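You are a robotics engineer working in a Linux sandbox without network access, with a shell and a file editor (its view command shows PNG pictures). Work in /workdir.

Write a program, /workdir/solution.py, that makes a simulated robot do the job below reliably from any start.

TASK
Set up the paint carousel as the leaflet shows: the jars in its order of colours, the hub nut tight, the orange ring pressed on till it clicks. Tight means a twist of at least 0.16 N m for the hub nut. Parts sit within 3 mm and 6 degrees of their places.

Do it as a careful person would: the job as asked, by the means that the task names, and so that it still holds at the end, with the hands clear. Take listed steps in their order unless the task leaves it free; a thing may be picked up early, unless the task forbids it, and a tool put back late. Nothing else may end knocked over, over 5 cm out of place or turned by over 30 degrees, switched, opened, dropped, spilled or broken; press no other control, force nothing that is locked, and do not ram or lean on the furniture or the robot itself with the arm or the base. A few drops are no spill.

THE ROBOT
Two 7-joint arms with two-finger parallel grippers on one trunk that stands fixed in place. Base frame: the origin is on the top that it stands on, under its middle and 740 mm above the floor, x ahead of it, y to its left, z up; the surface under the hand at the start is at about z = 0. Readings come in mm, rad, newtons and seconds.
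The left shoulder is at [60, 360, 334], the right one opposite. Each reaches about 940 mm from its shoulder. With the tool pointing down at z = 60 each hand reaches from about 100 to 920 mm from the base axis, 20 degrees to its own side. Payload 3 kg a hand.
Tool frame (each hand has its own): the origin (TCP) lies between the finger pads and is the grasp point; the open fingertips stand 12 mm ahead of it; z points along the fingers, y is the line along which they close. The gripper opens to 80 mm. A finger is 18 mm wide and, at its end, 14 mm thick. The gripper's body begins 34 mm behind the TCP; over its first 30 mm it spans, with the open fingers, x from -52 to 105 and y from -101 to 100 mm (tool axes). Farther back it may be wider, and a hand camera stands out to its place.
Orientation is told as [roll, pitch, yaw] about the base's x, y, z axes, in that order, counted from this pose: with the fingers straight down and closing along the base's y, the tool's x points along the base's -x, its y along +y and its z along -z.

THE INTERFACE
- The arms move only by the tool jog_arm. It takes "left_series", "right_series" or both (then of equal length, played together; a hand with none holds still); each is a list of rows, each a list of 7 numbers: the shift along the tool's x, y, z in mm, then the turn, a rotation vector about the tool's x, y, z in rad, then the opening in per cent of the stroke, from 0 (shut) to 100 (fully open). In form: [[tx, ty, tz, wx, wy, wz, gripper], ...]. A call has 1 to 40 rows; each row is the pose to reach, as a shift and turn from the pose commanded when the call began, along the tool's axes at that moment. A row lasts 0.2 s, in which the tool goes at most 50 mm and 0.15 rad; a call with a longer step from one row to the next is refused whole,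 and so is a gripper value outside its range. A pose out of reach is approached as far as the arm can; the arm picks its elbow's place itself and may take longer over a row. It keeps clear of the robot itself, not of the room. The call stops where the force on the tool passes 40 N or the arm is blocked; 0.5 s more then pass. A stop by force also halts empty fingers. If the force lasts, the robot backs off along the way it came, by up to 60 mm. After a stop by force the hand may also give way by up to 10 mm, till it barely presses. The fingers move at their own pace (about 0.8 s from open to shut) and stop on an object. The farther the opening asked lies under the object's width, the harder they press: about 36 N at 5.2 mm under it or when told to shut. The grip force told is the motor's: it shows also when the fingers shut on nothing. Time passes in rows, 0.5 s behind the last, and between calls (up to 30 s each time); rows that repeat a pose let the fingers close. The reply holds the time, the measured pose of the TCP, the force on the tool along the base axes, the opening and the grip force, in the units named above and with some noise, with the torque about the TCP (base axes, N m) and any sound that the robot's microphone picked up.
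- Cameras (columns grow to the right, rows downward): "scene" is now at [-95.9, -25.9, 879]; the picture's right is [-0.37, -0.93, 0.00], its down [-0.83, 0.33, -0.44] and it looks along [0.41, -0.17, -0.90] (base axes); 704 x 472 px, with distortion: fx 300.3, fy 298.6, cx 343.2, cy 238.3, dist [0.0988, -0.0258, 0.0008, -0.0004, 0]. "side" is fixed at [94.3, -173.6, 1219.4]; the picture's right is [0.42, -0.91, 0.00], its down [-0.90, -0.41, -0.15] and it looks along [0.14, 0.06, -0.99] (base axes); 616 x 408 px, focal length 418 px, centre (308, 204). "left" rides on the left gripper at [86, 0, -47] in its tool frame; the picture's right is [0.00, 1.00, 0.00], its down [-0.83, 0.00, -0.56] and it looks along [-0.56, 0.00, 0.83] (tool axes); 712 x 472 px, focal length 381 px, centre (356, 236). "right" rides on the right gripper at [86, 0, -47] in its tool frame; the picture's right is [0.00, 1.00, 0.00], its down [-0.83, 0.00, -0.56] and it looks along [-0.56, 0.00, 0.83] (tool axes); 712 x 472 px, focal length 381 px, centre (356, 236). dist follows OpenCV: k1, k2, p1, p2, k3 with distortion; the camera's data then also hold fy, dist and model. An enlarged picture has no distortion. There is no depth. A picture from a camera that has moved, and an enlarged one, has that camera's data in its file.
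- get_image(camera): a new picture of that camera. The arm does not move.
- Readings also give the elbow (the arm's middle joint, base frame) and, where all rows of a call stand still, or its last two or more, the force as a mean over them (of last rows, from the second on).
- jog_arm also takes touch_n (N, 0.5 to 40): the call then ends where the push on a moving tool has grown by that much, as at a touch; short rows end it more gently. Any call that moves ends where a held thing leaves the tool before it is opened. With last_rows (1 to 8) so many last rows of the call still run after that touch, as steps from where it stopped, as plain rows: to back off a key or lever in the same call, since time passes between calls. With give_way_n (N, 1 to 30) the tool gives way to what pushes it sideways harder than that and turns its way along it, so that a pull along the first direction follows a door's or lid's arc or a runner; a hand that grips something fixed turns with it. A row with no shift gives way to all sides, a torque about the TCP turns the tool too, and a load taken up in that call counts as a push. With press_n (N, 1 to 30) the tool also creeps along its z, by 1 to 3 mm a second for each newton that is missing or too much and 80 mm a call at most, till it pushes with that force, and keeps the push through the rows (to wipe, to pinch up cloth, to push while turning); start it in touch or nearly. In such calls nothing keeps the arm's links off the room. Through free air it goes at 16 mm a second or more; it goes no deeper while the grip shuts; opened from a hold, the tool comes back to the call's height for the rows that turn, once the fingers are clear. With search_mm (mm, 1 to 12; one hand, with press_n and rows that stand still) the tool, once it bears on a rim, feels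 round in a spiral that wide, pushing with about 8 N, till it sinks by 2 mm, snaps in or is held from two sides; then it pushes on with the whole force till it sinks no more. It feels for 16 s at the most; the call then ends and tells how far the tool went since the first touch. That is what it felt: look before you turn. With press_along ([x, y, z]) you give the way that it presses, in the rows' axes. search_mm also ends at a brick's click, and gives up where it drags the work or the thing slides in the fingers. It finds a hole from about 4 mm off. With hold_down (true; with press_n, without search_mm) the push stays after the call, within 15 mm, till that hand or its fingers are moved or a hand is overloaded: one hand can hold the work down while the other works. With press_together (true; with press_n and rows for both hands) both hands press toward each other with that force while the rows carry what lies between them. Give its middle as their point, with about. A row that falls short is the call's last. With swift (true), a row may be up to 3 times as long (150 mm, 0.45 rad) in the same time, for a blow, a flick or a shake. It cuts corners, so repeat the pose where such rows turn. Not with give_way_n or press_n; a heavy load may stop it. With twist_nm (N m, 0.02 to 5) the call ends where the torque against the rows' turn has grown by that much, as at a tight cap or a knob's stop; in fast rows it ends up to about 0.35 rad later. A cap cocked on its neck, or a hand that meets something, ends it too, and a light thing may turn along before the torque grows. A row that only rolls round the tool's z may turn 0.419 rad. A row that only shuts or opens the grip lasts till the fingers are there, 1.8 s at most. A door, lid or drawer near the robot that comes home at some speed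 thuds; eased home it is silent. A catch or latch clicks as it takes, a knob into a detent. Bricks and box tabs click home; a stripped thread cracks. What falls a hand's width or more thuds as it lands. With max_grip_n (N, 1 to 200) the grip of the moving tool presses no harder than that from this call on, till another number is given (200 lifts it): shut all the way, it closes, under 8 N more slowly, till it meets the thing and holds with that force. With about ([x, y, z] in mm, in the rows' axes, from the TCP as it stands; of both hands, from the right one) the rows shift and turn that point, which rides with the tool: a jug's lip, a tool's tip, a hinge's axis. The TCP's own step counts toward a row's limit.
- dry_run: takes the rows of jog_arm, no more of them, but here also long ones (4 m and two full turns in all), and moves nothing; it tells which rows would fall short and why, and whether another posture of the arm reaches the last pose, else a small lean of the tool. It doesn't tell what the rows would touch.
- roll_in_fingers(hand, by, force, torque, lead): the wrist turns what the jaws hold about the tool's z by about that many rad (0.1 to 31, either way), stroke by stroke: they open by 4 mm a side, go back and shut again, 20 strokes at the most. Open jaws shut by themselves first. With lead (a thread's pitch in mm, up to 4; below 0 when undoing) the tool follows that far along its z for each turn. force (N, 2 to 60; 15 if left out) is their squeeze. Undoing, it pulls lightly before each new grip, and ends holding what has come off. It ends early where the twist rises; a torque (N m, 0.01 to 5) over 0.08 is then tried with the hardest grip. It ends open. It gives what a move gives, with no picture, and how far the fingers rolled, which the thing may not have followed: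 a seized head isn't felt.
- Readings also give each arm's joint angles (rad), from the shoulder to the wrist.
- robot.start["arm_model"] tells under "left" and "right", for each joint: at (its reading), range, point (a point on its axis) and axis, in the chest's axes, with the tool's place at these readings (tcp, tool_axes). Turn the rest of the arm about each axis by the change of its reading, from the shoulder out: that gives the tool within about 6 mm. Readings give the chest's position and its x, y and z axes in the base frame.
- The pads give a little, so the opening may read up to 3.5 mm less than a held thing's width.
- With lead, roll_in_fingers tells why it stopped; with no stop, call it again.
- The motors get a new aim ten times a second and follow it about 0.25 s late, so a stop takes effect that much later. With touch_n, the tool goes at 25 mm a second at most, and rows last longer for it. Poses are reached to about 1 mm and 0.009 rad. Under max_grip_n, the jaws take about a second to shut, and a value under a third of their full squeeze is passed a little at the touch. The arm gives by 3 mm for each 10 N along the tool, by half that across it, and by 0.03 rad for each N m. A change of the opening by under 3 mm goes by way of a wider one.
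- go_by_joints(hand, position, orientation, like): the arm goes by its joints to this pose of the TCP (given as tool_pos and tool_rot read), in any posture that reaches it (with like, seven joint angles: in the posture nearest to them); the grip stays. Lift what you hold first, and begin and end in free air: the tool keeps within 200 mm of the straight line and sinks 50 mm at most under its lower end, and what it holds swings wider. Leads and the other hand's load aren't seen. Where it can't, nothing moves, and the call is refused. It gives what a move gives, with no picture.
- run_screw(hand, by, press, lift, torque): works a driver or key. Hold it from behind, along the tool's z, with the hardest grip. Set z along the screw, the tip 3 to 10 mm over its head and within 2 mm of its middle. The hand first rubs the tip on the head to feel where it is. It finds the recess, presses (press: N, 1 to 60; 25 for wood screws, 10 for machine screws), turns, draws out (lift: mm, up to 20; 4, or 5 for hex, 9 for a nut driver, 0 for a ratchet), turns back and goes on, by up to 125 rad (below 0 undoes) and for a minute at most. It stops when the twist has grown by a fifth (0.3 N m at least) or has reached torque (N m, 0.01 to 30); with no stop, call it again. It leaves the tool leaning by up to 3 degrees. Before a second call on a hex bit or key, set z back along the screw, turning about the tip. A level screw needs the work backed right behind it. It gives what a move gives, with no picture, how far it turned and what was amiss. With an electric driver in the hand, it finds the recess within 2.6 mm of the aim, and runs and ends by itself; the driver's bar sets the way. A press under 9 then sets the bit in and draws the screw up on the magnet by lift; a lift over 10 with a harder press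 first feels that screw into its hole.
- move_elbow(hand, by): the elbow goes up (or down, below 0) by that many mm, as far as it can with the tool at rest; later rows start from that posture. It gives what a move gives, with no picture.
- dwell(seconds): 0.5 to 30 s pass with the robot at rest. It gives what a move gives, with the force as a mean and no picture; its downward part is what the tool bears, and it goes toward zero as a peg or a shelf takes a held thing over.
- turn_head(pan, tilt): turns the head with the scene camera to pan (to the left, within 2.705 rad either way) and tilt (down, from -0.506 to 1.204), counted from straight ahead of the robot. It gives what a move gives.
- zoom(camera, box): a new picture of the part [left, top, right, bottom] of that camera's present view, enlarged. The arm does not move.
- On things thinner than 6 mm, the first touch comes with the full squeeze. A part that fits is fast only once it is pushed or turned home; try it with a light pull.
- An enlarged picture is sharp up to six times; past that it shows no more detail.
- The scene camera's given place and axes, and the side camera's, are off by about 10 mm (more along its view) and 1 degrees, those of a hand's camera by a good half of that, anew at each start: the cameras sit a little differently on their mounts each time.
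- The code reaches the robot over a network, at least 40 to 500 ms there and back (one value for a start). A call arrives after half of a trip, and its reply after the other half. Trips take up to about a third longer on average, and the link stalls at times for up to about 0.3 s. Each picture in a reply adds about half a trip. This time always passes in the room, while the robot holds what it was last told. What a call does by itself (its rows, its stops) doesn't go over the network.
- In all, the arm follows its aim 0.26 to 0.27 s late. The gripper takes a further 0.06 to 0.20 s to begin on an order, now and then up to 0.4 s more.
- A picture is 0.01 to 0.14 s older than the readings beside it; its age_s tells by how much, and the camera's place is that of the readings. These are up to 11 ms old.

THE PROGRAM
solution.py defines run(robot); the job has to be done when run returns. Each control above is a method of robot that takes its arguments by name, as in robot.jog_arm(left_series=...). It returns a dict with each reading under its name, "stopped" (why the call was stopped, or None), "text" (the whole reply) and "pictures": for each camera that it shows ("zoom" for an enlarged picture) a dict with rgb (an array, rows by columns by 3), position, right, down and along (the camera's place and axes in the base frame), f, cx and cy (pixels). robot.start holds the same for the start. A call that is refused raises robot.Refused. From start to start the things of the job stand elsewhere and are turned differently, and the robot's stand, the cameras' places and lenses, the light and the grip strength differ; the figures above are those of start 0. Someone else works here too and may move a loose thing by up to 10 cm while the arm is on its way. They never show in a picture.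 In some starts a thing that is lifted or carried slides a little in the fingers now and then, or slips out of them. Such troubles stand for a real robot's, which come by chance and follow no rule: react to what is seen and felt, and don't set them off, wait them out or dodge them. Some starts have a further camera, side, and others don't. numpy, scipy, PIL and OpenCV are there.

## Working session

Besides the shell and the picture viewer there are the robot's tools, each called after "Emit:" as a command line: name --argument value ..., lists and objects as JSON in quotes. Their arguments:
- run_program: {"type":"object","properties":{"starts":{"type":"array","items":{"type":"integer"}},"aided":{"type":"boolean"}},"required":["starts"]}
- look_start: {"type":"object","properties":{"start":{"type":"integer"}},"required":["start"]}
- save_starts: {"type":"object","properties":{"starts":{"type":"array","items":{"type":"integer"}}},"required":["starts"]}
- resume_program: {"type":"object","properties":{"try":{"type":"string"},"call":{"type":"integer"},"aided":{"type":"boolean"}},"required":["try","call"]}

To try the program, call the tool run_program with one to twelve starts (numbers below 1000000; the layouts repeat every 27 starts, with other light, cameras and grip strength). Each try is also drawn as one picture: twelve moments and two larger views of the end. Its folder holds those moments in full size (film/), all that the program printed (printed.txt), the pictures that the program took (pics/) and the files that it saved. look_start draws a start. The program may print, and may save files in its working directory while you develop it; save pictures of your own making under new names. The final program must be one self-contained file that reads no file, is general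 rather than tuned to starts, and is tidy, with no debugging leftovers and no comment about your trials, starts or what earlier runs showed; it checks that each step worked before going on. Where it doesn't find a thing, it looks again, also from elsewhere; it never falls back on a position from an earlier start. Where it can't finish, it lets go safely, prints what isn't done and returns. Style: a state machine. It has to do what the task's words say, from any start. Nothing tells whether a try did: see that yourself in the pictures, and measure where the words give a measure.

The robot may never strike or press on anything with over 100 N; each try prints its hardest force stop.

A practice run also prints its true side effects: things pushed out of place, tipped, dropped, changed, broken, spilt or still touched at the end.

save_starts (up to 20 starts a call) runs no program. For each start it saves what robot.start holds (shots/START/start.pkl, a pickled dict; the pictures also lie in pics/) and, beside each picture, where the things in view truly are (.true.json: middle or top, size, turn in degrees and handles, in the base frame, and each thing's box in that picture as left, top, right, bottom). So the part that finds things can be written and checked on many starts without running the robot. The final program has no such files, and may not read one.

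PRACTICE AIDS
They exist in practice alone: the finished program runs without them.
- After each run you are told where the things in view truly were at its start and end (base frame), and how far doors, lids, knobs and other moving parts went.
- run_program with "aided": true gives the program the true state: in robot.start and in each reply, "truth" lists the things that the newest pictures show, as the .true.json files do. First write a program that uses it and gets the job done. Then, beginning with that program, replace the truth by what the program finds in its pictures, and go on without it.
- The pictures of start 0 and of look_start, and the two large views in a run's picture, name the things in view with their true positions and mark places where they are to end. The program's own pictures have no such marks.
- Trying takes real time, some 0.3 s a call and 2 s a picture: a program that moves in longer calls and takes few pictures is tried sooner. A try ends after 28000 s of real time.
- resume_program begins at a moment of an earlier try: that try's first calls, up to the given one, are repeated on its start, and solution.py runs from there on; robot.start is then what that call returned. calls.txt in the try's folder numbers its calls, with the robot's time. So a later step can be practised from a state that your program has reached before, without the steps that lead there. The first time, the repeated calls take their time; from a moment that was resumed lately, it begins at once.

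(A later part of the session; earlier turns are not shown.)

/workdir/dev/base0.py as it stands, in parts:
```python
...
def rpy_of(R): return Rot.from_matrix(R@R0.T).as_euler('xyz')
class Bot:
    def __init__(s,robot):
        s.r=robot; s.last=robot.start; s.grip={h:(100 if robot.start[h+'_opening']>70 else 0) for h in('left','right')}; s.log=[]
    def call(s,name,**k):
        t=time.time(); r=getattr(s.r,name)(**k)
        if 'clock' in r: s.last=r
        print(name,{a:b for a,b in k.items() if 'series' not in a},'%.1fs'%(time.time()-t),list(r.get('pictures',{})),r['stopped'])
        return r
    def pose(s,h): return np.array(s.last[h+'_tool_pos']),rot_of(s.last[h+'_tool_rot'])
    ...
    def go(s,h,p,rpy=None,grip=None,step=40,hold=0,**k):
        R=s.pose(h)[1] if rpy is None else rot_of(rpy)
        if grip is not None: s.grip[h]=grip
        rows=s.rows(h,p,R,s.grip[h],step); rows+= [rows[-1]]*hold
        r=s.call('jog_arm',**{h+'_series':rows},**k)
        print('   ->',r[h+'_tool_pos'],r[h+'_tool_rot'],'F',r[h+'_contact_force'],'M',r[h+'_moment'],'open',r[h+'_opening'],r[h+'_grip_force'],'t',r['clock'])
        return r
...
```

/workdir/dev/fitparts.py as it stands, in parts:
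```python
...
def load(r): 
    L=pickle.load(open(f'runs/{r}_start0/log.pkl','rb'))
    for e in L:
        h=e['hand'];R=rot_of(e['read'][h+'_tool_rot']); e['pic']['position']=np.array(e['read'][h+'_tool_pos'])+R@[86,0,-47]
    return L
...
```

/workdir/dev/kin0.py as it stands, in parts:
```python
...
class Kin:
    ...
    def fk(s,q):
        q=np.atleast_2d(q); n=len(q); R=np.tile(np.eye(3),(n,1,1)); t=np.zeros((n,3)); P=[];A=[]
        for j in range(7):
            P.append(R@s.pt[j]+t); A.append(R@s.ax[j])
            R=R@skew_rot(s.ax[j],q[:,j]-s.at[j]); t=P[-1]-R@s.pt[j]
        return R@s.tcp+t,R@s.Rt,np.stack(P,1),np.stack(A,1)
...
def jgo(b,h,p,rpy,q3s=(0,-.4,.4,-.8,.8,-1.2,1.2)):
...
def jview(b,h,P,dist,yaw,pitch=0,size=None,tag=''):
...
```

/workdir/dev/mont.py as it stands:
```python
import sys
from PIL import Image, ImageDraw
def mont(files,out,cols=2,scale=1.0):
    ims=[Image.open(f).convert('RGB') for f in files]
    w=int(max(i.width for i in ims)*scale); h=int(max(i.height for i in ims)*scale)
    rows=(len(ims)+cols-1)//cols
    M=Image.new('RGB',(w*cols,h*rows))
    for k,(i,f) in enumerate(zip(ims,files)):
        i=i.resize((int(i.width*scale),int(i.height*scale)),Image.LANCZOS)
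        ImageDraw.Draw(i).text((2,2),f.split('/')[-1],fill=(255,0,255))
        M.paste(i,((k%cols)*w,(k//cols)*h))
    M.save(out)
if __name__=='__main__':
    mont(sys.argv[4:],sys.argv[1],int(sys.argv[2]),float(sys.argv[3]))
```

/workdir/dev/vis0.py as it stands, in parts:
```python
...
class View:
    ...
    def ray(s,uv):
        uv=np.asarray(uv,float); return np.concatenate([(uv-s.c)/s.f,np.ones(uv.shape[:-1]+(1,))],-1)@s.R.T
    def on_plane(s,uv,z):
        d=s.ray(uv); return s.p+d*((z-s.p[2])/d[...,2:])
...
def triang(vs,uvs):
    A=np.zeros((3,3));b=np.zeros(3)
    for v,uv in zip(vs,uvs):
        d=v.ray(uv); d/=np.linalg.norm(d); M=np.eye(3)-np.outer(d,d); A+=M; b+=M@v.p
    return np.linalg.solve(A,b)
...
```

```bash
cd /workdir; cat > dev/man0.py <<'EOF'
def snap(b,h,tag,box=None):
    r=b.call('get_image',camera=h) if box is None else b.call('zoom',camera=h,box=box)
    b.log.append(dict(hand=h,tag=tag,pic=list(r['pictures'].values())[0],truth=r.get('truth'),read={k:v for k,v in b.last.items() if k not in('pictures','text')}))
    pickle.dump(b.log,open('log.pkl','wb')); return r
def extra(r):
    known=('clock','left_tool','right_tool','left_contact','right_contact','left_moment','right_moment','left_open','right_open','left_grip','right_grip','left_joint','right_joint','left_elbow','right_elbow','chest','head','left joints','right joints')
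    t=[l for l in r['text'].split('\n') if not l.startswith(known)]
    if t: print('   EXTRA',t)
def tr(r,*names):
    for t in r.get('truth') or []:
        if any(n in t['name'] for n in names): print('   TRUTH',t['name'],t['centre'],t['yaw'],t['tilt'],t['foot_top_z'])
def to(b,h,p,rpy,**k):
    for i in range(2):
        r=b.go(h,p,rpy,hold=2,**k); extra(r)
        if r['stopped'] or np.linalg.norm(np.array(r[h+'_tool_pos'])-p)<0.4 or len(k): break
    return r
def grip(b,h,g,**k):
    b.grip[h]=g; r=b.call('jog_arm',**{h+'_series':[[0,0,0,0,0,0,g]]*2},**k); print('   grip',r[h+'_opening'],r[h+'_grip_force'],r[h+'_contact_force'],r[h+'_tool_pos']); extra(r); return r
def down(b,h,dz,step,**k):
    n=int(np.ceil(abs(dz)/step)); r=b.call('jog_arm',**{h+'_series':[[0,0,dz*(i+1)/n,0,0,0,b.grip[h]] for i in range(n)]},**k)
    print('   down',r[h+'_tool_pos'],r[h+'_tool_rot'],'F',r[h+'_contact_force'],'M',r[h+'_moment'],r[h+'_opening'],'t',r['clock']); extra(r); return r
EOF
cat > dev/e6.py <<'EOF'
def run(robot):
    b=Bot(robot)
    jgo(b,'right',[250,-700,350],[0,0,-1.0])
    h='left'
    for yaw in (-2.6,-3.0,-2.0,-1.5):
        r=jgo(b,h,[94,-160.3,130],[0,0,yaw],q3s=(-.4,-.8,0,.4,.8))
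        if r:
            d=robot.dry_run(left_series=[[0,0,115,0,0,0,80]]); print(d['text'])
            if 'short' not in d['text']: break
    b.grip[h]=85
    to(b,h,[94,-160.3,40],[0,0,yaw]); snap(b,h,'bearing pre')
    down(b,h,24,6)
    grip(b,h,0,max_grip_n=20)
    down(b,h,-120,30); tr(snap(b,h,'bearing held'),'bear')
    to(b,h,[320,-160,140],[0,0,-1.5]); tr(snap(b,h,'bearing over'),'bear')
    down(b,h,60,5,touch_n=4)
    down(b,h,22,1,touch_n=3); tr(snap(b,h,'bearing low'),'bear')
    grip(b,h,85)
    down(b,h,-100,30); tr(snap(b,h,'bearing done'),'bear')
    jgo(b,'left',[250,700,350],[0,0,1.0])
    h='right'
    a=0.382
    yaw=a-np.pi/2
    jgo(b,h,[320.9,-549.2,120],[0,0,yaw])
    to(b,h,[320.9,-549.2,50],[0,0,yaw],grip=75);
    to(b,h,[320.9,-549.2,22],[0,0,yaw]);
    grip(b,h,0)
    down(b,h,-130,20); r=b.call('dwell',seconds=1); extra(r); print(r[h+'_moment']); tr(snap(b,h,'table held'),'turn')
    to(b,h,[320,-160,150],[0,0,np.pi/2]); to(b,h,[320,-160,130],[0,0,np.pi/2]); tr(snap(b,h,'table over'),'turn')
    down(b,h,30,2,touch_n=4)
    down(b,h,26,1,touch_n=4); tr(snap(b,h,'table low'),'turn')
    grip(b,h,75)
    down(b,h,-100,30); tr(snap(b,h,'table done'),'turn','bear')
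    jgo(b,h,[455,-323.9,130],[0,0,0])
    to(b,h,[455,-323.9,40],[0,0,0],grip=65); to(b,h,[455,-323.9,16],[0,0,0])
    grip(b,h,0,max_grip_n=20)
    down(b,h,-125,30); snap(b,h,'nut held')
    to(b,h,[320,-160,140],[0,0,0]);to(b,h,[320,-160,125],[0,0,0]); snap(b,h,'nut over')
    down(b,h,20,0.5,touch_n=3); snap(b,h,'nut touch')
EOF
cat dev/base0.py dev/kin0.py dev/man0.py dev/e6.py > solution.py
```

```text
(no output)
```

Emit:
run_program --starts '[0]' --aided true

```text
start 0: the program ran to its end; ended at 92 s after 53 calls; force stops 0; side effects: carousel nut is still touched; picture: runs/008_start0/film.png
truly, at the start (base frame, mm): thrust bearing middle [94.0, -160.0, 6.0], turned 36.0 degrees; turntable middle [321.0, -549.0, 16.0], turned 112.0 degrees; red paint jar middle [86.0, 46.0, 21.0], turned 6.0 degrees; orange paint jar middle [241.0, 78.0, 21.0], turned -119.0 degrees; yellow paint jar middle [392.0, 331.0, 21.0], turned 142.0 degrees; green paint jar middle [301.0, 149.0, 21.0], turned 138.0 degrees; teal paint jar middle [438.0, 85.0, 21.0], turned 11.0 degrees; blue paint jar middle [361.0, 38.0, 21.0], turned -153.0 degrees; purple paint jar middle [325.0, -32.0, 21.0], turned -44.0 degrees; pink paint jar middle [482.0, -85.0, 21.0], turned -102.0 degrees; brown paint jar middle [170.0, 20.0, 21.0], turned 125.0 degrees; black paint jar middle [202.0, 152.0, 21.0], turned 160.0 degrees; grey paint jar middle [387.0, 245.0, 21.0], turned 169.0 degrees; white paint jar middle [216.0, -163.0, 21.0], turned 16.0 degrees; rinse cup middle [512.0, 5.0, 28.0], turned -110.0 degrees; brush scrubber middle [419.0, -37.0, 24.0], turned 84.0 degrees
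truly, at the end (base frame, mm): thrust bearing middle [320.0, -160.0, 51.0], turned 99.0 degrees; turntable middle [327.0, -412.0, 31.0], turned 171.0 degrees; red paint jar middle [86.0, 46.0, 21.0], turned 6.0 degrees; orange paint jar middle [241.0, 78.0, 21.0], turned -119.0 degrees; yellow paint jar middle [392.0, 331.0, 21.0], turned 142.0 degrees; green paint jar middle [301.0, 149.0, 21.0], turned 138.0 degrees; teal paint jar middle [438.0, 85.0, 21.0], turned 11.0 degrees; blue paint jar middle [361.0, 38.0, 21.0], turned -153.0 degrees; purple paint jar middle [325.0, -32.0, 21.0], turned -44.0 degrees; pink paint jar middle [482.0, -85.0, 21.0], turned -102.0 degrees; brown paint jar middle [170.0, 20.0, 21.0], turned 125.0 degrees; black paint jar middle [202.0, 152.0, 21.0], turned 160.0 degrees; grey paint jar middle [387.0, 245.0, 21.0], turned 169.0 degrees; white paint jar middle [216.0, -163.0, 21.0], turned 16.0 degrees; rinse cup middle [512.0, 5.0, 28.0], turned -110.0 degrees; brush scrubber middle [419.0, -37.0, 24.0], turned 84.0 degrees
324.0, 39.9] [0.0, 0.002, 0.0] F [0.3, -0.5, 1.0] M [0.0, -0.03, 0.03] open 51.7 0.1 t 72.2
   EXTRA ['left_mean force: [-0.04, 0.25, 0.14]', 'right_mean force: [0.21, -0.05, -0.47]']
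jog_arm {} 0.6s [] None
   -> [454.4, -323.7, 16.1] [-0.004, -0.003, -0.001] F [0.9, 0.3, 0.2] M [-0.01, -0.03, -0.03] open 51.7 0.0 t 73.6
   EXTRA ['left_mean force: [0.27, -0.1, 0.08]', 'right_mean force: [0.16, -0.23, -0.3]']
jog_arm {} 0.7s [] None
   -> [455.3, -323.5, 15.9] [0.003, 0.0, 0.0] F [0.0, 0.0, 1.2] M [0.0, 0.02, 0.02] open 51.7 0.1 t 74.9
   EXTRA ['left_mean force: [-0.11, 0.03, 0.14]', 'right_mean force: [0.29, -0.1, 0.11]']
jog_arm {'max_grip_n': 20} 1.2s [] None
   grip 31.3 18.0 [-0.2, 0.2, -0.5] [455.4, -323.3, 15.9]
   EXTRA ['left_mean force: [0.13, 0.01, -0.22]', 'right_mean force: [0.07, -0.04, 0.06]']
jog_arm {} 1.8s [] None
   down [455.3, -324.0, 140.2] [0.003, 0.0, 0.002] F [0.3, -0.4, -0.1] M [0.01, 0.04, 0.03] 31.3 t 78.9
get_image {'camera': 'right'} 1.1s ['right'] None
jog_arm {} 1.9s [] None
   -> [321.1, -159.8, 140.1] [0.003, 0.0, 0.002] F [-0.9, -0.5, -1.2] M [0.0, -0.01, 0.03] open 31.3 17.8 t 81.5
   EXTRA ['left_mean force: [0.42, -0.2, -0.18]', 'right_mean force: [-0.49, 0.2, -0.75]']
jog_arm {} 1.1s [] None
   -> [320.1, -159.4, 140.3] [-0.002, 0.002, -0.006] F [0.0, 0.0, -1.6] M [0.01, 0.01, 0.04] open 31.3 17.3 t 82.9
   EXTRA ['left_mean force: [-0.07, 0.1, -0.11]', 'right_mean force: [-0.2, -0.03, -1.02]']
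jog_arm {} 1.3s [] None
   -> [320.1, -160.1, 125.4] [-0.002, 0.0, 0.005] F [0.2, -0.5, -1.8] M [0.0, -0.01, 0.01] open 31.3 17.8 t 84.2
   EXTRA ['left_mean force: [-0.43, -0.34, -0.29]', 'right_mean force: [0.25, 0.36, -1.28]']
jog_arm {} 0.9s [] None
   -> [320.1, -160.2, 124.9] [-0.002, 0.002, -0.004] F [-0.2, 0.8, -1.3] M [0.02, 0.01, -0.03] open 31.3 17.6 t 85.5
   EXTRA ['left_mean force: [-0.2, 0.12, -0.08]', 'right_mean force: [-0.39, -0.24, -1.0]']
get_image {'camera': 'right'} 1.1s ['right'] None
jog_arm {'touch_n': 3} 3.6s [] stopped in row 24 (right hand): the force on the tool changed by as much as was asked; the commanded pose now lies on the row's line, as far along as the tool got
   down [320.2, -160.2, 113.9] [-0.002, 0.002, -0.004] F [0.1, 0.7, -0.3] M [-0.01, -0.02, 0.0] 30.8 t 91.4
   EXTRA ["stopped in row 24 (right hand): the force on the tool changed by as much as was asked; the commanded pose now lies on the row's line, as far along as the tool got"]
get_image {'camera': 'right'} 1.2s ['right'] None
```

```bash
cd /workdir; cut -c1-220 runs/008_start0/printed.txt | grep -v -E '^(jog_arm \{\}|get_image|go_by)'; wc -l runs/008_start0/calls.txt
```

```text
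  like [-1.06 -0.5   0.    2.53 -0.    1.12 -0.06] got [-1.037, -0.501, -0.021, 2.524, -0.01, 1.121, -0.051] err [ 0.  -0.2  0.2] dt 2.8
  like [ 1.92  0.28 -0.4   2.32  0.2   0.57 -1.24] got [1.852, 0.274, -0.337, 2.32, 0.166, 0.576, -1.213] err [ 0.2 -0.1  0.3] dt 3.6
every row is in reach
   -> [94.4, -160.7, 39.2] [0.005, 0.002, -2.602] F [0.1, 0.6, -0.1] M [-0.04, -0.02, 0.02] open 68.1 0.1 t 8.3
   EXTRA ['left_mean force: [0.18, -0.07, -0.37]', 'right_mean force: [0.06, -0.01, -0.04]']
   -> [94.0, -160.4, 39.6] [0.002, -0.002, -2.597] F [-0.4, 0.0, 0.3] M [0.01, 0.03, -0.03] open 68.1 0.1 t 9.7
   EXTRA ['left_mean force: [-0.16, 0.34, -0.1]', 'right_mean force: [-0.14, 0.24, -0.01]']
   down [92.7, -160.2, 16.0] [0.002, -0.002, -2.597] F [-0.4, -0.4, -0.5] M [0.0, 0.02, 0.0] 68.1 t 11.5
jog_arm {'max_grip_n': 20} 1.3s [] None
   grip 47.5 17.8 [-1.5, 0.0, 0.2] [92.8, -160.1, 15.6]
   EXTRA ['left_mean force: [-0.01, 0.04, 0.16]', 'right_mean force: [0.03, 0.01, 0.03]']
   down [93.8, -159.0, 135.8] [0.0, 0.0, -2.597] F [-1.2, 0.0, -1.2] M [0.01, -0.02, 0.0] 47.5 t 15.3
   TRUTH thrust bearing [94.0, -159.0, 126.0] 36.0 0 [120.0, 132.0]
   -> [320.2, -160.8, 139.8] [-0.004, -0.002, -1.501] F [-0.3, -0.1, -1.0] M [0.02, 0.0, -0.01] open 47.5 17.7 t 18.6
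   EXTRA ['left_mean force: [0.41, -0.06, -0.91]', 'right_mean force: [0.12, 0.12, -0.08]']
   -> [320.0, -160.9, 139.9] [-0.004, -0.002, -1.501] F [0.8, 0.1, -0.5] M [0.01, -0.05, 0.01] open 47.5 17.7 t 19.9
   EXTRA ['left_mean force: [-0.01, -0.07, -1.12]', 'right_mean force: [0.36, -0.21, -0.08]']
   TRUTH thrust bearing [320.0, -160.0, 130.0] 99.0 0 [124.0, 136.0]
jog_arm {'touch_n': 4} 2.4s [] None
   down [319.9, -160.2, 79.7] [-0.004, -0.002, -1.501] F [-0.3, 0.1, -0.9] M [0.0, -0.02, 0.02] 47.5 t 23.3
jog_arm {'touch_n': 3} 2.4s [] stopped in row 16 (left hand): the force on the tool changed by as much as was asked; the commanded pose now lies on the row's line, as far along as the tool got
   down [319.6, -160.2, 67.0] [-0.002, -0.002, -1.501] F [-1.2, 0.6, 1.4] M [-0.06, -0.01, 0.01] 47.5 t 27.2
   EXTRA ["stopped in row 16 (left hand): the force on the tool changed by as much as was asked; the commanded pose now lies on the row's line, as far along as the tool got"]
   TRUTH thrust bearing [320.0, -160.0, 57.0] 99.0 0 [51.0, 63.0]
   grip 67.3 0.1 [0.1, -0.3, 0.1] [319.6, -160.2, 67.0]
   EXTRA ['left_mean force: [-0.06, 0.21, -0.01]', 'right_mean force: [-0.05, -0.11, -0.07]']
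   down [318.8, -160.3, 167.3] [-0.002, -0.004, -1.501] F [-0.6, 0.0, -0.8] M [0.05, -0.01, -0.01] 67.3 t 30.4
   TRUTH thrust bearing [320.0, -160.0, 51.0] 99.0 0 [45.0, 57.0]
  like [-1.06 -0.5   0.    2.53 -0.    1.12 -0.06] got [-1.023, -0.504, -0.037, 2.527, -0.017, 1.115, -0.049] err [ 0.   0.2 -0.2] dt 5.7
  like [-0.63 -0.18  0.    2.97 -0.    0.35  0.56] got [-0.628, -0.178, 0.0, 2.971, -0.01, 0.347, 0.571] err [0.1 0.  0.2] dt 2.0
   -> [321.2, -549.7, 49.5] [0.004, 0.005, -1.189] F [0.4, 0.0, -0.5] M [0.0, -0.01, -0.01] open 60.0 0.0 t 39.6
   EXTRA ['left_mean force: [0.17, 0.22, 0.25]', 'right_mean force: [0.45, -0.16, -0.56]']
   -> [320.5, -550.1, 22.0] [-0.002, -0.002, -1.187] F [0.5, -0.5, 0.2] M [-0.03, 0.01, -0.02] open 60.0 0.0 t 40.9
   EXTRA ['left_mean force: [0.26, 0.32, 0.08]', 'right_mean force: [0.5, -0.25, -0.25]']
   -> [321.2, -548.7, 22.1] [-0.002, -0.002, -1.188] F [0.6, 0.0, -0.4] M [-0.02, -0.01, 0.01] open 60.0 0.0 t 42.5
   EXTRA ['left_mean force: [-0.01, 0.01, -0.39]', 'right_mean force: [0.18, -0.27, -0.05]']
   grip 39.8 36.6 [-0.2, -0.1, 0.0] [321.3, -548.5, 22.0]
   EXTRA ['left_mean force: [0.07, -0.06, 0.16]', 'right_mean force: [-0.08, 0.08, 0.89]']
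   down [321.2, -548.3, 152.6] [-0.002, 0.0, -1.188] F [1.0, -0.4, -4.8] M [0.0, 0.0, 0.02] 39.8 t 46.1
dwell {'seconds': 1} 1.0s [] None
   EXTRA ['left_mean force: [0.09, -0.02, -0.02]', 'right_mean force: [-0.09, -0.01, -2.87]']
[-0.03, 0.02, -0.04]
   TRUTH turntable [321.0, -548.0, 146.0] 112.0 0 [130.0, 163.0]
   -> [320.4, -403.3, 151.3] [0.0, 0.0, -0.157] F [0.7, 0.3, -2.3] M [-0.01, 0.04, 0.0] open 39.8 35.6 t 51.2
   EXTRA ["right hand out of reach, approached as far as the arm can: row 9 (row 9: the arm would meet the robot's body; short by 13.0 mm and 0.087 rad)"]
   -> [320.6, -403.0, 151.6] [0.0, -0.002, -0.157] F [-0.4, -0.9, -3.2] M [0.01, -0.02, 0.03] open 39.8 36.3 t 52.2
   EXTRA ["right hand out of reach, approached as far as the arm can: row 1 (row 1: the arm would meet the robot's body; short by 18.0 mm and 0.122 rad)"]
   -> [320.6, -403.0, 151.6] [0.0, -0.002, -0.157] F [-0.6, 0.2, -3.5] M [0.0, 0.02, 0.0] open 39.8 35.8 t 53.1
   EXTRA ["right hand out of reach, approached as far as the arm can: row 1 (row 1: the arm would meet the robot's body; short by 17.0 mm and 0.122 rad)"]
   -> [320.6, -403.0, 151.6] [0.0, -0.002, -0.157] F [-0.6, -0.2, -2.3] M [0.0, -0.01, 0.02] open 39.8 35.8 t 54.0
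   EXTRA ["right hand out of reach, approached as far as the arm can: row 1 (row 1: the arm would meet the robot's body; short by 17.0 mm and 0.122 rad)"]
   TRUTH turntable [321.0, -403.0, 146.0] 171.0 0 [129.0, 162.0]
jog_arm {'touch_n': 4} 2.6s [] None
   down [321.0, -402.6, 121.4] [0.0, -0.002, -0.157] F [0.2, -0.4, -3.4] M [-0.04, -0.01, 0.03] 39.8 t 58.1
jog_arm {'touch_n': 4} 3.7s [] None
   down [320.9, -401.9, 96.0] [0.0, 0.0, -0.157] F [0.2, 0.3, -3.6] M [0.03, -0.03, -0.02] 39.8 t 64.0
   TRUTH turntable [321.0, -402.0, 90.0] 171.0 0 [74.0, 107.0]
   grip 60.0 0.1 [-0.3, -0.6, 0.2] [320.9, -402.0, 96.0]
   EXTRA ['left_mean force: [-0.18, 0.03, 0.09]', 'right_mean force: [-0.01, -0.14, -0.85]']
   down [321.1, -401.9, 196.7] [0.002, -0.002, -0.157] F [0.2, 0.2, 0.8] M [0.02, 0.04, -0.01] 60.0 t 67.4
   TRUTH thrust bearing [320.0, -160.0, 51.0] 99.0 0 [45.0, 57.0]
   TRUTH turntable [327.0, -412.0, 31.0] 171.0 8 [-7.0, 68.0]
  like [ 0.09 -0.03  0.    2.74 -0.    0.43  0.09] got [0.054, -0.026, 0.038, 2.738, 0.003, 0.431, 0.089] err [0.3 0.1 0.1] dt 3.1
   -> [454.5, -324.0, 39.9] [0.0, 0.002, 0.0] F [0.3, -0.5, 1.0] M [0.0, -0.03, 0.03] open 51.7 0.1 t 72.2
   EXTRA ['left_mean force: [-0.04, 0.25, 0.14]', 'right_mean force: [0.21, -0.05, -0.47]']
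   -> [454.4, -323.7, 16.1] [-0.004, -0.003, -0.001] F [0.9, 0.3, 0.2] M [-0.01, -0.03, -0.03] open 51.7 0.0 t 73.6
   EXTRA ['left_mean force: [0.27, -0.1, 0.08]', 'right_mean force: [0.16, -0.23, -0.3]']
   -> [455.3, -323.5, 15.9] [0.003, 0.0, 0.0] F [0.0, 0.0, 1.2] M [0.0, 0.02, 0.02] open 51.7 0.1 t 74.9
   EXTRA ['left_mean force: [-0.11, 0.03, 0.14]', 'right_mean force: [0.29, -0.1, 0.11]']
jog_arm {'max_grip_n': 20} 1.2s [] None
   grip 31.3 18.0 [-0.2, 0.2, -0.5] [455.4, -323.3, 15.9]
   EXTRA ['left_mean force: [0.13, 0.01, -0.22]', 'right_mean force: [0.07, -0.04, 0.06]']
   down [455.3, -324.0, 140.2] [0.003, 0.0, 0.002] F [0.3, -0.4, -0.1] M [0.01, 0.04, 0.03] 31.3 t 78.9
   -> [321.1, -159.8, 140.1] [0.003, 0.0, 0.002] F [-0.9, -0.5, -1.2] M [0.0, -0.01, 0.03] open 31.3 17.8 t 81.5
   EXTRA ['left_mean force: [0.42, -0.2, -0.18]', 'right_mean force: [-0.49, 0.2, -0.75]']
   -> [320.1, -159.4, 140.3] [-0.002, 0.002, -0.006] F [0.0, 0.0, -1.6] M [0.01, 0.01, 0.04] open 31.3 17.3 t 82.9
   EXTRA ['left_mean force: [-0.07, 0.1, -0.11]', 'right_mean force: [-0.2, -0.03, -1.02]']
   -> [320.1, -160.1, 125.4] [-0.002, 0.0, 0.005] F [0.2, -0.5, -1.8] M [0.0, -0.01, 0.01] open 31.3 17.8 t 84.2
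   EXTRA ['left_mean force: [-0.43, -0.34, -0.29]', 'right_mean force: [0.25, 0.36, -1.28]']
   -> [320.1, -160.2, 124.9] [-0.002, 0.002, -0.004] F [-0.2, 0.8, -1.3] M [0.02, 0.01, -0.03] open 31.3 17.6 t 85.5
   EXTRA ['left_mean force: [-0.2, 0.12, -0.08]', 'right_mean force: [-0.39, -0.24, -1.0]']
jog_arm {'touch_n': 3} 3.6s [] stopped in row 24 (right hand): the force on the tool changed by as much as was asked; the commanded pose now lies on the row's line, as far along as the tool got
   down [320.2, -160.2, 113.9] [-0.002, 0.002, -0.004] F [0.1, 0.7, -0.3] M [-0.01, -0.02, 0.0] 30.8 t 91.4
   EXTRA ["stopped in row 24 (right hand): the force on the tool changed by as much as was asked; the commanded pose now lies on the row's line, as far along as the tool got"]
53 runs/008_start0/calls.txt
```

```bash
cd /workdir
sed -i 's/^class Bot:/_LOG=open("log.txt","w") if os.path.exists(".link") else sys.stdout\ndef print(*a,_p=print): _p(*a,file=_LOG,flush=True)\nclass Bot:/' dev/base0.py
cat > dev/e7.py <<'EOF'
def run(robot):
    b=Bot(robot); S=[]
    rng=np.random.default_rng(0)
    for h,o in (('right','left'),('left','right')):
        sg=1 if h=='left' else -1
        jgo(b,o,[250,-sg*700,350],[0,0,-sg*1.0])
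        jobs=[]
        for az,z,yaw in [(0,75,0),(0,75,1.5),(0,75,-1.5),(0,75,3.0),(0,150,0),(0,150,1.5),(0,150,-1.5),(0,250,0),(0,250,2.5),(-.9,75,0),(-.9,75,1.5),(-.9,75,-1.5),(-1.2,130,3.0),(0.5,350,0)]:
            a=az*sg; jobs.append(([60+380*np.cos(a),sg*360+380*np.sin(a),max(z,135)],[60+100*np.cos(a),sg*360+100*np.sin(a),z],a+yaw*sg,z))
        for p0,p1,yaw in [((200,0),(0,0),0),((200,0),(0,0),3.0),((200,0),(0,0),1.57),((200,60),(-50,60),3.0),((200,-70),(-50,-70),3.0),((200,-120),(-50,-120),1.57),((200,-200),(-50,-200),1.57),((120,-100),(40,-330),1.57),((220,-330),(60,-330),3.0)]:
            for z in (75,):
                jobs.append(([p0[0],p0[1]*sg,135],[p1[0],p1[1]*sg,z],-yaw*sg,z))
        for p0,p1,yaw,z in jobs:
            if jgo(b,h,[p0[0],p0[1],max(p0[2],170)],[0,0,yaw],q3s=(0,-.8)) is None: continue
            pm=np.array(p0)+(np.array(p1)-p0)*0.15; pm[2]=z
            if z<130 and np.hypot(pm[0]-320,pm[1]+200)<230: pm=np.array(p0)+(np.array(p1)-p0)*0.15; pm[2]=z=p1[2]=110 if np.hypot(pm[0]-320,pm[1]+160)<170 else z
            b.go(h,pm)
            r=b.go(h,p1,step=20,hold=1)
            why=[l for l in r['text'].split('\n') if 'reach' in l or 'stopped' in l]
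            print('SAMPLE',h,p0,p1,round(yaw,2),r[h+'_tool_pos'],r[h+'_tool_rot'],r[h+'_joint angles'],[w[-95:] for w in why])
            S.append(dict(h=h,q=r[h+'_joint angles'],qo=r[o+'_joint angles'],why=why,p=r[h+'_tool_pos'],rot=r[h+'_tool_rot']))
            pickle.dump(S,open('S.pkl','wb'))
            b.go(h,pm,[0,0,yaw]); b.go(h,[p0[0],p0[1],max(p0[2],170)])
    jgo(b,'left',[250,700,350],[0,0,1.0])
    for P,yaw,pitch,d in [([0,0,100],1.9,-0.2,450),([0,0,100],2.8,-0.3,450),([0,200,100],2.3,-0.4,550)]:
        jview(b,'right',P,d,yaw,pitch,None,'room')
EOF
cat dev/base0.py dev/kin0.py dev/man0.py dev/e7.py > solution.py
```

```text
(no output)
```

Emit:
run_program --starts '[0]'

```text
start 0: the program ran to its end; ended at 481 s after 236 calls; force stops 0; side effects: none; picture: runs/009_start0/film.png
truly, at the start (base frame, mm): thrust bearing middle [94.0, -160.0, 6.0], turned 36.0 degrees; turntable middle [321.0, -549.0, 16.0], turned 112.0 degrees; red paint jar middle [86.0, 46.0, 21.0], turned 6.0 degrees; orange paint jar middle [241.0, 78.0, 21.0], turned -119.0 degrees; yellow paint jar middle [392.0, 331.0, 21.0], turned 142.0 degrees; green paint jar middle [301.0, 149.0, 21.0], turned 138.0 degrees; teal paint jar middle [438.0, 85.0, 21.0], turned 11.0 degrees; blue paint jar middle [361.0, 38.0, 21.0], turned -153.0 degrees; purple paint jar middle [325.0, -32.0, 21.0], turned -44.0 degrees; pink paint jar middle [482.0, -85.0, 21.0], turned -102.0 degrees; brown paint jar middle [170.0, 20.0, 21.0], turned 125.0 degrees; black paint jar middle [202.0, 152.0, 21.0], turned 160.0 degrees; grey paint jar middle [387.0, 245.0, 21.0], turned 169.0 degrees; white paint jar middle [216.0, -163.0, 21.0], turned 16.0 degrees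; rinse cup middle [512.0, 5.0, 28.0], turned -110.0 degrees; brush scrubber middle [419.0, -37.0, 24.0], turned 84.0 degrees
truly, at the end (base frame, mm): thrust bearing middle [94.0, -160.0, 6.0], turned 36.0 degrees; turntable middle [321.0, -549.0, 16.0], turned 112.0 degrees; red paint jar middle [86.0, 46.0, 21.0], turned 6.0 degrees; orange paint jar middle [241.0, 78.0, 21.0], turned -119.0 degrees; yellow paint jar middle [392.0, 331.0, 21.0], turned 142.0 degrees; green paint jar middle [301.0, 149.0, 21.0], turned 138.0 degrees; teal paint jar middle [438.0, 85.0, 21.0], turned 11.0 degrees; blue paint jar middle [361.0, 38.0, 21.0], turned -153.0 degrees; purple paint jar middle [325.0, -32.0, 21.0], turned -44.0 degrees; pink paint jar middle [482.0, -85.0, 21.0], turned -102.0 degrees; brown paint jar middle [170.0, 20.0, 21.0], turned 125.0 degrees; black paint jar middle [202.0, 152.0, 21.0], turned 160.0 degrees; grey paint jar middle [387.0, 245.0, 21.0], turned 169.0 degrees; white paint jar middle [216.0, -163.0, 21.0], turned 16.0 degrees; rinse cup middle [512.0, 5.0, 28.0], turned -110.0 degrees; brush scrubber middle [419.0, -37.0, 24.0], turned 84.0 degrees
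```

```bash
cd /workdir; python3 - <<'EOF'
import pickle,numpy as np,re
S=pickle.load(open('runs/009_start0/S.pkl','rb'))
for s in S:
    if s['h']=='left' and not(abs(s['p'][1])<250 or s['p'][1]<0): 
        sh=np.hypot(s['p'][0]-60,s['p'][1]-360); print('L r%.0f z%.0f y%.1f'%(sh,s['p'][2],s['rot'][2]),end=' | '); continue
    w=re.search(r'row \d+: (.*?);',' '.join(s['why'])); 
    print(s['h'][0],np.round(s['p']).astype(int),'r%.0f'%np.hypot(s['p'][0]-60,s['p'][1]-(360 if s['h']=='left' else -360)),np.round(s['rot'],1),np.round(s['q'],1),w.group(1)[-22:] if w else s['why'])
from PIL import Image
L=pickle.load(open('runs/009_start0/log.pkl','rb'))
for i,e in enumerate(L): Image.fromarray(e['pic']['rgb']).save(f'v/r{i}.png')
EOF
grep -c 'NO WAY' runs/009_start0/log.txt; python3 dev/mont.py v/a.png 2 1 v/r?.png v/l15.png
```

```text
r [ 307 -359   74] r247 [ 0. -0.  0.] [ 2.1  0.8 -1.5  3.   1.6  0.8 -0.9] (1 is at the shoulder)
r [ 307 -361   75] r247 [ 0.  -0.  -1.5] [ 2.1  0.8 -1.5  3.   1.6  0.8  0.6] (1 is at the shoulder)
r [ 307 -360   75] r247 [0.  0.  1.5] [ 2.1  0.9 -1.5  3.   1.6  0.8 -2.4] (1 is at the shoulder)
r [ 355 -360   74] r295 [ 0.  0. -3.] [ 0.  -0.  -0.1  3.  -0.   0.1 -3.3] (1 is at the shoulder)
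r [ 336 -360  150] r276 [-0.  0.  0.] [ 0.8 -0.7 -1.1  3.  -1.   0.8  0.6]  meet the robot's body
r [ 327 -360  150] r267 [ 0.  -0.  -1.5] [-0.9 -1.   1.3  3.   1.2  1.1  0.7]  meet the robot's body
r [ 336 -359  150] r276 [-0.  -0.   1.5] [ 0.8 -0.8 -1.1  3.  -1.   0.8 -0.8]  meet the robot's body
r [ 294 -359  250] r234 [-0.  0. -0.] [-0.8 -1.4  0.9  3.   0.8  1.5 -0.7]  meet the robot's body
r [ 278 -360  251] r218 [ 0.  -0.  -2.5] [ 1.  -1.7 -1.   3.  -1.   1.8 -2.9] (1 is at the shoulder)
r [ 221 -158  110] r258 [ 0.  -0.   0.9] [-0.1 -1.4  1.6  3.   1.6  1.4 -0.9] (1 is at the shoulder)
r [ 222 -155  110] r261 [ 0.   0.  -0.6] [-0.1 -0.9  1.5  3.   1.4  0.9  0.7] (1 is at the shoulder)
r [ 221 -158  110] r258 [0.  0.  2.4] [-0.1 -1.4  1.6  3.   1.6  1.4 -2.4] (1 is at the shoulder)
r [ 161 -101  129] r278 [-0.   0.  -1.8] [ 2.  -0.6 -1.1  3.  -1.   0.6 -2.7]  meet the robot's body
r [ 161 -415  349] r115 [-0.   0.  -0.5] [-0.5 -1.7 -0.   3.  -0.   1.8  0. ]  meet the robot's body
r [119   1  76] r365 [-0. -0.  0.] [ 1.2  0.1  0.1  2.8 -0.1  0.2  1.5]  meet the robot's body
r [68  0 75] r360 [-0. -0.  3.] [ 1.4  0.1  0.1  2.8 -0.1  0.2 -1.4]  meet the robot's body
r [116   0  75] r364 [-0.   0.   1.6] [ 1.2  0.1  0.2  2.8 -0.1  0.2 -0.1]  meet the robot's body
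r [ 36 -60  75] r300 [ 0. -0.  3.] [ 1.4 -0.   0.3  3.   0.   0.1 -1.4]  meet the robot's body
r [54 70 75] r430 [0. 0. 3.] [ 0.8  0.3  0.7  2.6 -0.6  0.4 -1. ]  meet the robot's body
r [ 23 120  74] r482 [-0.   0.   1.6] [ 0.5  0.7  1.1  2.4 -1.1  0.7  0.8]  meet the robot's body
r [-31 201  77] r568 [0.  0.  1.6] [ 1.   0.6  0.7  2.1 -0.6  0.6  0.6]  meet the robot's body
r [ 84 204  75] r565 [0.  0.  1.6] [ 1.5  0.5  0.1  2.2 -0.1  0.5 -0. ] uld meet the other arm
L r247 z75 y0.0 | L r248 z75 y1.5 | L r247 z75 y-1.5 | L r296 z74 y3.0 | L r276 z150 y-0.0 | L r267 z150 y1.5 | L r276 z150 y-1.5 | L r234 z250 y-0.0 | L r218 z251 y2.5 | l [214 166  75] r248 [-0.   0.  -0.9] [-0.2 -0.8  1.7  3.   1.6  0.8 -0.9] (1 is at the shoulder)
l [214 167  75] r247 [-0.  -0.   0.6] [-0.2 -0.9  1.7  3.   1.6  0.9  0.6] (1 is at the shoulder)
l [214 166  75] r248 [ 0.   0.  -2.4] [-0.2 -0.8  1.7  3.   1.6  0.8 -2.4] (1 is at the shoulder)
l [161 100 130] r279 [-0.   0.   1.8] [ 2.  -0.6 -1.1  3.  -1.   0.6 -2.6]  meet the robot's body
L r106 z352 y0.5 | l [119   0  75] r365 [-0. -0.  0.] [ 1.2  0.1  0.1  2.8 -0.1  0.2  1.5]  meet the robot's body
l [69  1 75] r360 [ 0.  0. -3.] [ 1.4  0.1  0.2  2.8 -0.1  0.2 -1.4]  meet the robot's body
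l [116   0  75] r365 [ 0.  -0.  -1.6] [ 1.2  0.1  0.2  2.8 -0.1  0.2 -0.1]  meet the robot's body
l [35 61 75] r300 [ 0.  0. -3.] [ 1.4 -0.   0.3  3.   0.   0.1 -1.4]  meet the robot's body
l [ 57 -69  75] r429 [ 0.  0. -3.] [ 0.8  0.3  0.7  2.6 -0.6  0.4 -1. ]  meet the robot's body
l [  16 -120  110] r482 [ 0.   0.  -1.6] [ 0.3  0.8  1.3  2.4 -1.1  0.8  0.8]  meet the robot's body
l [ 157 -199  109] r568 [-0.   0.  -1.6] [ 1.3  0.4  0.1  2.2 -0.   0.6 -0.1] uld meet the other arm
l [  83 -204   75] r565 [ 0.   0.  -1.6] [ 1.5  0.5  0.1  2.2 -0.   0.5 -0. ] uld meet the other arm
2
```

View /workdir/v/a.png

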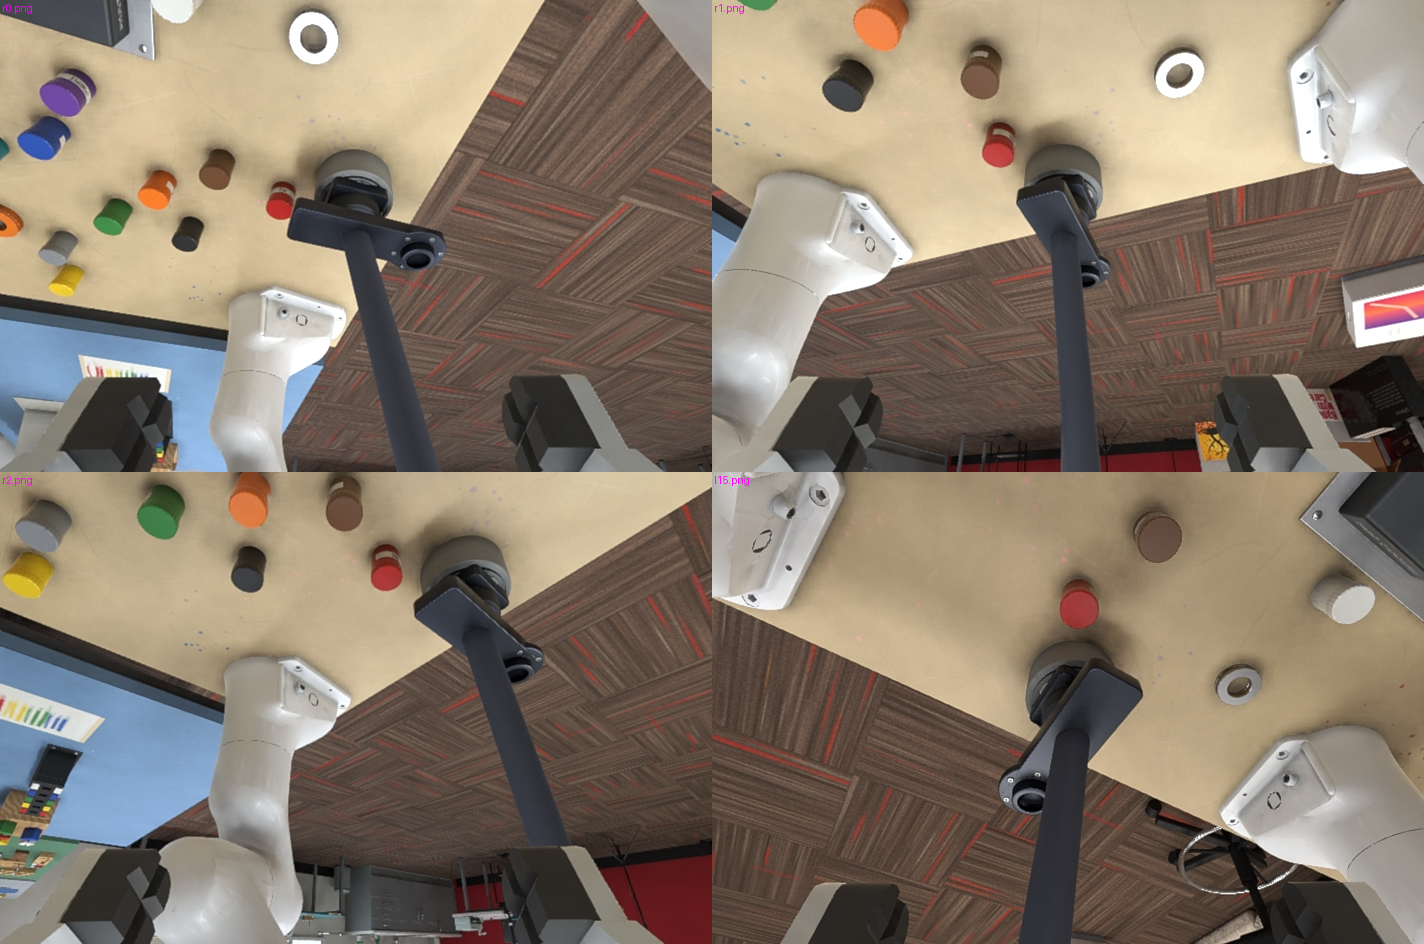

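```bash
cd /workdir; python3 - <<'EOF'
exec(open('dev/vis0.py').read())
D,m=pickle.load(open('dev/base_fit2.pkl','rb'))
L=pickle.load(open('runs/009_start0/log.pkl','rb')); A=pickle.load(open('runs/005_start0/log.pkl','rb'))
V=[View(e['pic'],m['right']) for e in L]+[View(A[15]['pic'],m['left'])]
print('br left',triang(V,[(289,234),(1018-712,192),(416,612-472),(1097-712,659-472)]))
print('br right',triang(V,[(297,201),(1060-712,183),(452,577-472),(1141-712,692-472)]))
print('pole foot',triang(V,[(360,237),(1064-712,237),(477,636-472),(1072-712,742-472)]))
for i,p in enumerate([[(354,150),(316,178),(392,180)],[(1062-712,145),(1026-712,172),(1101-712,170)],[(465,536-472),(421,570-472),(509,570-472)]]): print('foot',V[i].on_plane(p,0),V[i].on_plane(p,25)[1:])
# pole: two silhouette midlines
def plane(v,a,b): n=np.cross(v.ray(a),v.ray(b)); return n/np.linalg.norm(n)
n0=plane(V[0],(360,237),(416,470)); 
for z in (100,200,300,400): 
    # y=0
    print(z,(n0@V[0].p-n0[2]*z)/n0[0],end='; ')
print()
W=[View(A[i]['pic'],m['left']) for i in (16,17,18)]
k=1/0.67
print('card',[triang(W[:2],np.array([a,b])*k) for a,b in [((139,715-632),(688-477,721-632)),((272,715-632),(802-477,600-632))][:1]+[((109,851-632),(737-477,845-632)),((283,849-632),(906-477,753-632))]],W[0].on_plane(np.array([272,715-632])*k,0))
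print('leaf',triang(W[:2],np.array([(101,711-632),(664-477,743-632)])*k),triang(W[:2],np.array([(44,892-632),(717-477,895-632)])*k),W[1].on_plane(np.array([575-477,828-632])*k,0))
print('wall',W[0].on_plane(np.array([(330,802-632),(80,802-632)])*k,0))
EOF
```

```text
br left [72.63 22.31 99.36]
br right [ 71.6  -25.92  97.53]
pole foot [ -6.    -0.95 103.88]
foot [[ 13.65 -45.15   0.  ]
 [ 48.29  12.25   0.  ]
 [-49.45 -16.41   0.  ]] [[ 51.25  -6.88  25.  ]
 [-40.52 -33.78  25.  ]]
foot [[ 44.13 -16.07   0.  ]
 [ 19.23  43.84   0.  ]
 [-11.65 -49.79   0.  ]] [[ 39.4   32.9   25.  ]
 [ 10.57 -54.52  25.  ]]
foot [[ 35.   -32.19   0.  ]
 [ 37.18  30.48   0.  ]
 [-44.14 -41.18   0.  ]] [[ 53.77  19.49  25.  ]
 [-22.41 -47.64  25.  ]]
100 -7.9703678290624795; 200 -26.27814389878739; 300 -44.58591996851232; 400 -62.89369603823723; 
card [array([590.84,   6.13, -26.26]), array([705.89,  13.06, 209.87]), array([699.45, 255.37, 213.38])] [583.67 256.94   0.  ]
leaf [573.27 -43.75  11.72] [729.85 -57.58 258.75] [ 568.75 -461.61    0.  ]
wall [[ 781.99  400.89    0.  ]
 [ 777.14 -159.62   -0.  ]]
```

```bash
cd /workdir
cat > dev/selfc.py <<'EOF'
exec(open('dev/base0.py').read()); exec(open('dev/kin0.py').read())
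np.set_printoptions(precision=2,suppress=True,linewidth=200)
st=pickle.load(open('shots/0/start.pkl','rb')); K={h:Kin(st,h) for h in('left','right')}
def unit(v): return v/np.linalg.norm(v,axis=-1,keepdims=True)
def balls(k,q):
    p,R,P,A=k.fk(q); s=-k.side
    S,U,E,W,F=P[:,1],P[:,2],P[:,3],P[:,4],P[:,6]; a2=A[:,1]*s;a4=A[:,3]*s;a6=A[:,5]*s; f=A[:,4]*s; z=R[:,:,2]; up=np.array([0,0,1.])
    near=[(S-up*170,60),(S-up*110-a2*20,60),(S-up*50-a2*55,58),(S-a2*75,57),(S,57),(S+a2*75,57),(S+.2*(U-S)+a2*55,58),(S+.4*(U-S)+a2*15,60),(S+.6*(U-S),58)]
    mid=[(S+.8*(U-S),58),(E+a4*55,57),(E-a4*55,57),(W-f*290,58),(W-f*220,56),(W-f*165+a6*35,48)]
    far=[(W-f*110+a6*80,32),(W-f*60+a6*85,36),(W+a6*75,55),(W,54),(F-z*115,52),(F-z*75,48),(F-z*35,48)]
    far+=[(p+R@np.array([x,y,zz]),r) for x,y,zz,r in [(0,y,zz,26) for y in(-76,-38,0,38,76) for zz in(-58,-85)]+[(82,0,-55,24),(45,0,-65,24),(-28,0,-60,24),(0,45,-12,14),(0,-45,-12,14)]]
    f=lambda L:(np.stack([c for c,r in L],1),np.array([r for c,r in L]))
    return f(near),f(mid),f(far)
def gap(a,b):
    d=np.linalg.norm(a[0][:,:,None]-b[0][:,None],axis=-1)-a[1][:,None]-b[1]; d=d.reshape(len(d),-1); return d.min(1),np.unravel_index(d.argmin(1),(len(a[1]),len(b[1])))
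S=pickle.load(open('runs/009_start0/S.pkl','rb'))
for s in S:
    h=s['h']; o='left' if h=='right' else 'right'
    n,m,f=balls(K[h],np.array([s['q']])); no,mo,fo=balls(K[o],np.array([s['qo']]))
    pole=(np.array([[[-7-.183*(z-104),0,z] for z in range(104,900,20)]]),np.full(40,14.))
    b0=lambda sg:(np.array([[[60,sg*360,70],[0,sg*360,60],[-30,sg*360,50]]]),np.array([75,85,80.]))
    cat=lambda *a:(np.concatenate([x[0] for x in a],1),np.concatenate([x[1] for x in a]))
    g=[gap(f,n),gap(cat(m,f),pole),gap(f,b0(K[h].side)),gap(cat(m,f),cat(no,mo,b0(K[o].side)))]
    if h=='right' or 'other' in str(s['why']): print(h[0],np.round(s['p']),[(int(x[0][0]),int(x[1][0][0]),int(x[1][1][0])) for x in g],'other' if 'other' in str(s['why']) else 'body' if 'body' in str(s['why']) else 'joint')
EOF
python3 dev/selfc.py
```

```text
r [ 307. -359.   74.] [(32, 3, 3), (39, 1, 19), (75, 17, 0), (225, 1, 9)] joint
r [ 307. -361.   75.] [(32, 3, 3), (43, 1, 19), (81, 7, 0), (227, 1, 9)] joint
r [ 307. -360.   75.] [(32, 3, 3), (35, 1, 19), (81, 15, 0), (224, 1, 9)] joint
r [ 355. -360.   74.] [(99, 3, 2), (317, 1, 25), (167, 3, 0), (461, 1, 10)] joint
r [ 336. -360.  150.] [(9, 1, 3), (375, 8, 10), (137, 17, 0), (559, 8, 6)] body
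r [ 327. -360.  150.] [(36, 3, 5), (10, 1, 18), (134, 7, 0), (231, 1, 9)] body
r [ 336. -359.  150.] [(7, 1, 3), (375, 8, 10), (141, 15, 0), (559, 8, 6)] body
r [ 294. -359.  250.] [(35, 17, 5), (10, 1, 15), (180, 17, 0), (260, 1, 9)] body
r [ 278. -360.  251.] [(19, 1, 3), (364, 13, 8), (184, 21, 0), (539, 14, 6)] joint
r [ 221. -158.  110.] [(31, 3, 5), (62, 6, 11), (101, 17, 0), (285, 8, 6)] joint
r [ 222. -155.  110.] [(32, 3, 5), (83, 6, 13), (108, 7, 0), (286, 8, 6)] joint
r [ 221. -158.  110.] [(32, 3, 5), (63, 6, 11), (105, 15, 0), (285, 8, 6)] joint
r [ 161. -101.  129.] [(9, 1, 3), (96, 13, 3), (178, 19, 0), (296, 23, 5)] body
r [ 161. -415.  349.] [(-3, 17, 4), (143, 1, 15), (226, 20, 0), (379, 1, 9)] body
r [119.   1.  76.] [(144, 0, 6), (9, 23, 1), (197, 7, 0), (194, 21, 15)] body
r [68. -0. 75.] [(143, 0, 6), (14, 25, 1), (188, 15, 1), (191, 13, 15)] body
r [116.   0.  75.] [(143, 0, 6), (10, 21, 1), (191, 17, 0), (211, 10, 6)] body
r [ 36. -60.  75.] [(91, 2, 5), (17, 15, 1), (126, 15, 1), (244, 13, 16)] body
r [54. 70. 75.] [(136, 0, 6), (6, 8, 8), (249, 2, 1), (122, 13, 15)] body
r [ 23. 120.  74.] [(154, 0, 6), (4, 8, 8), (288, 2, 1), (111, 10, 6)] body
r [-31. 201.  77.] [(243, 0, 6), (4, 7, 11), (361, 2, 1), (45, 25, 16)] body
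r [ 84. 204.  75.] [(275, 0, 8), (40, 6, 13), (385, 17, 1), (22, 10, 5)] other
l [ 157. -199.  109.] [(275, 0, 8), (88, 6, 14), (396, 17, 0), (17, 10, 5)] other
l [  83. -204.   75.] [(275, 0, 8), (40, 6, 13), (385, 17, 1), (22, 10, 5)] other
```

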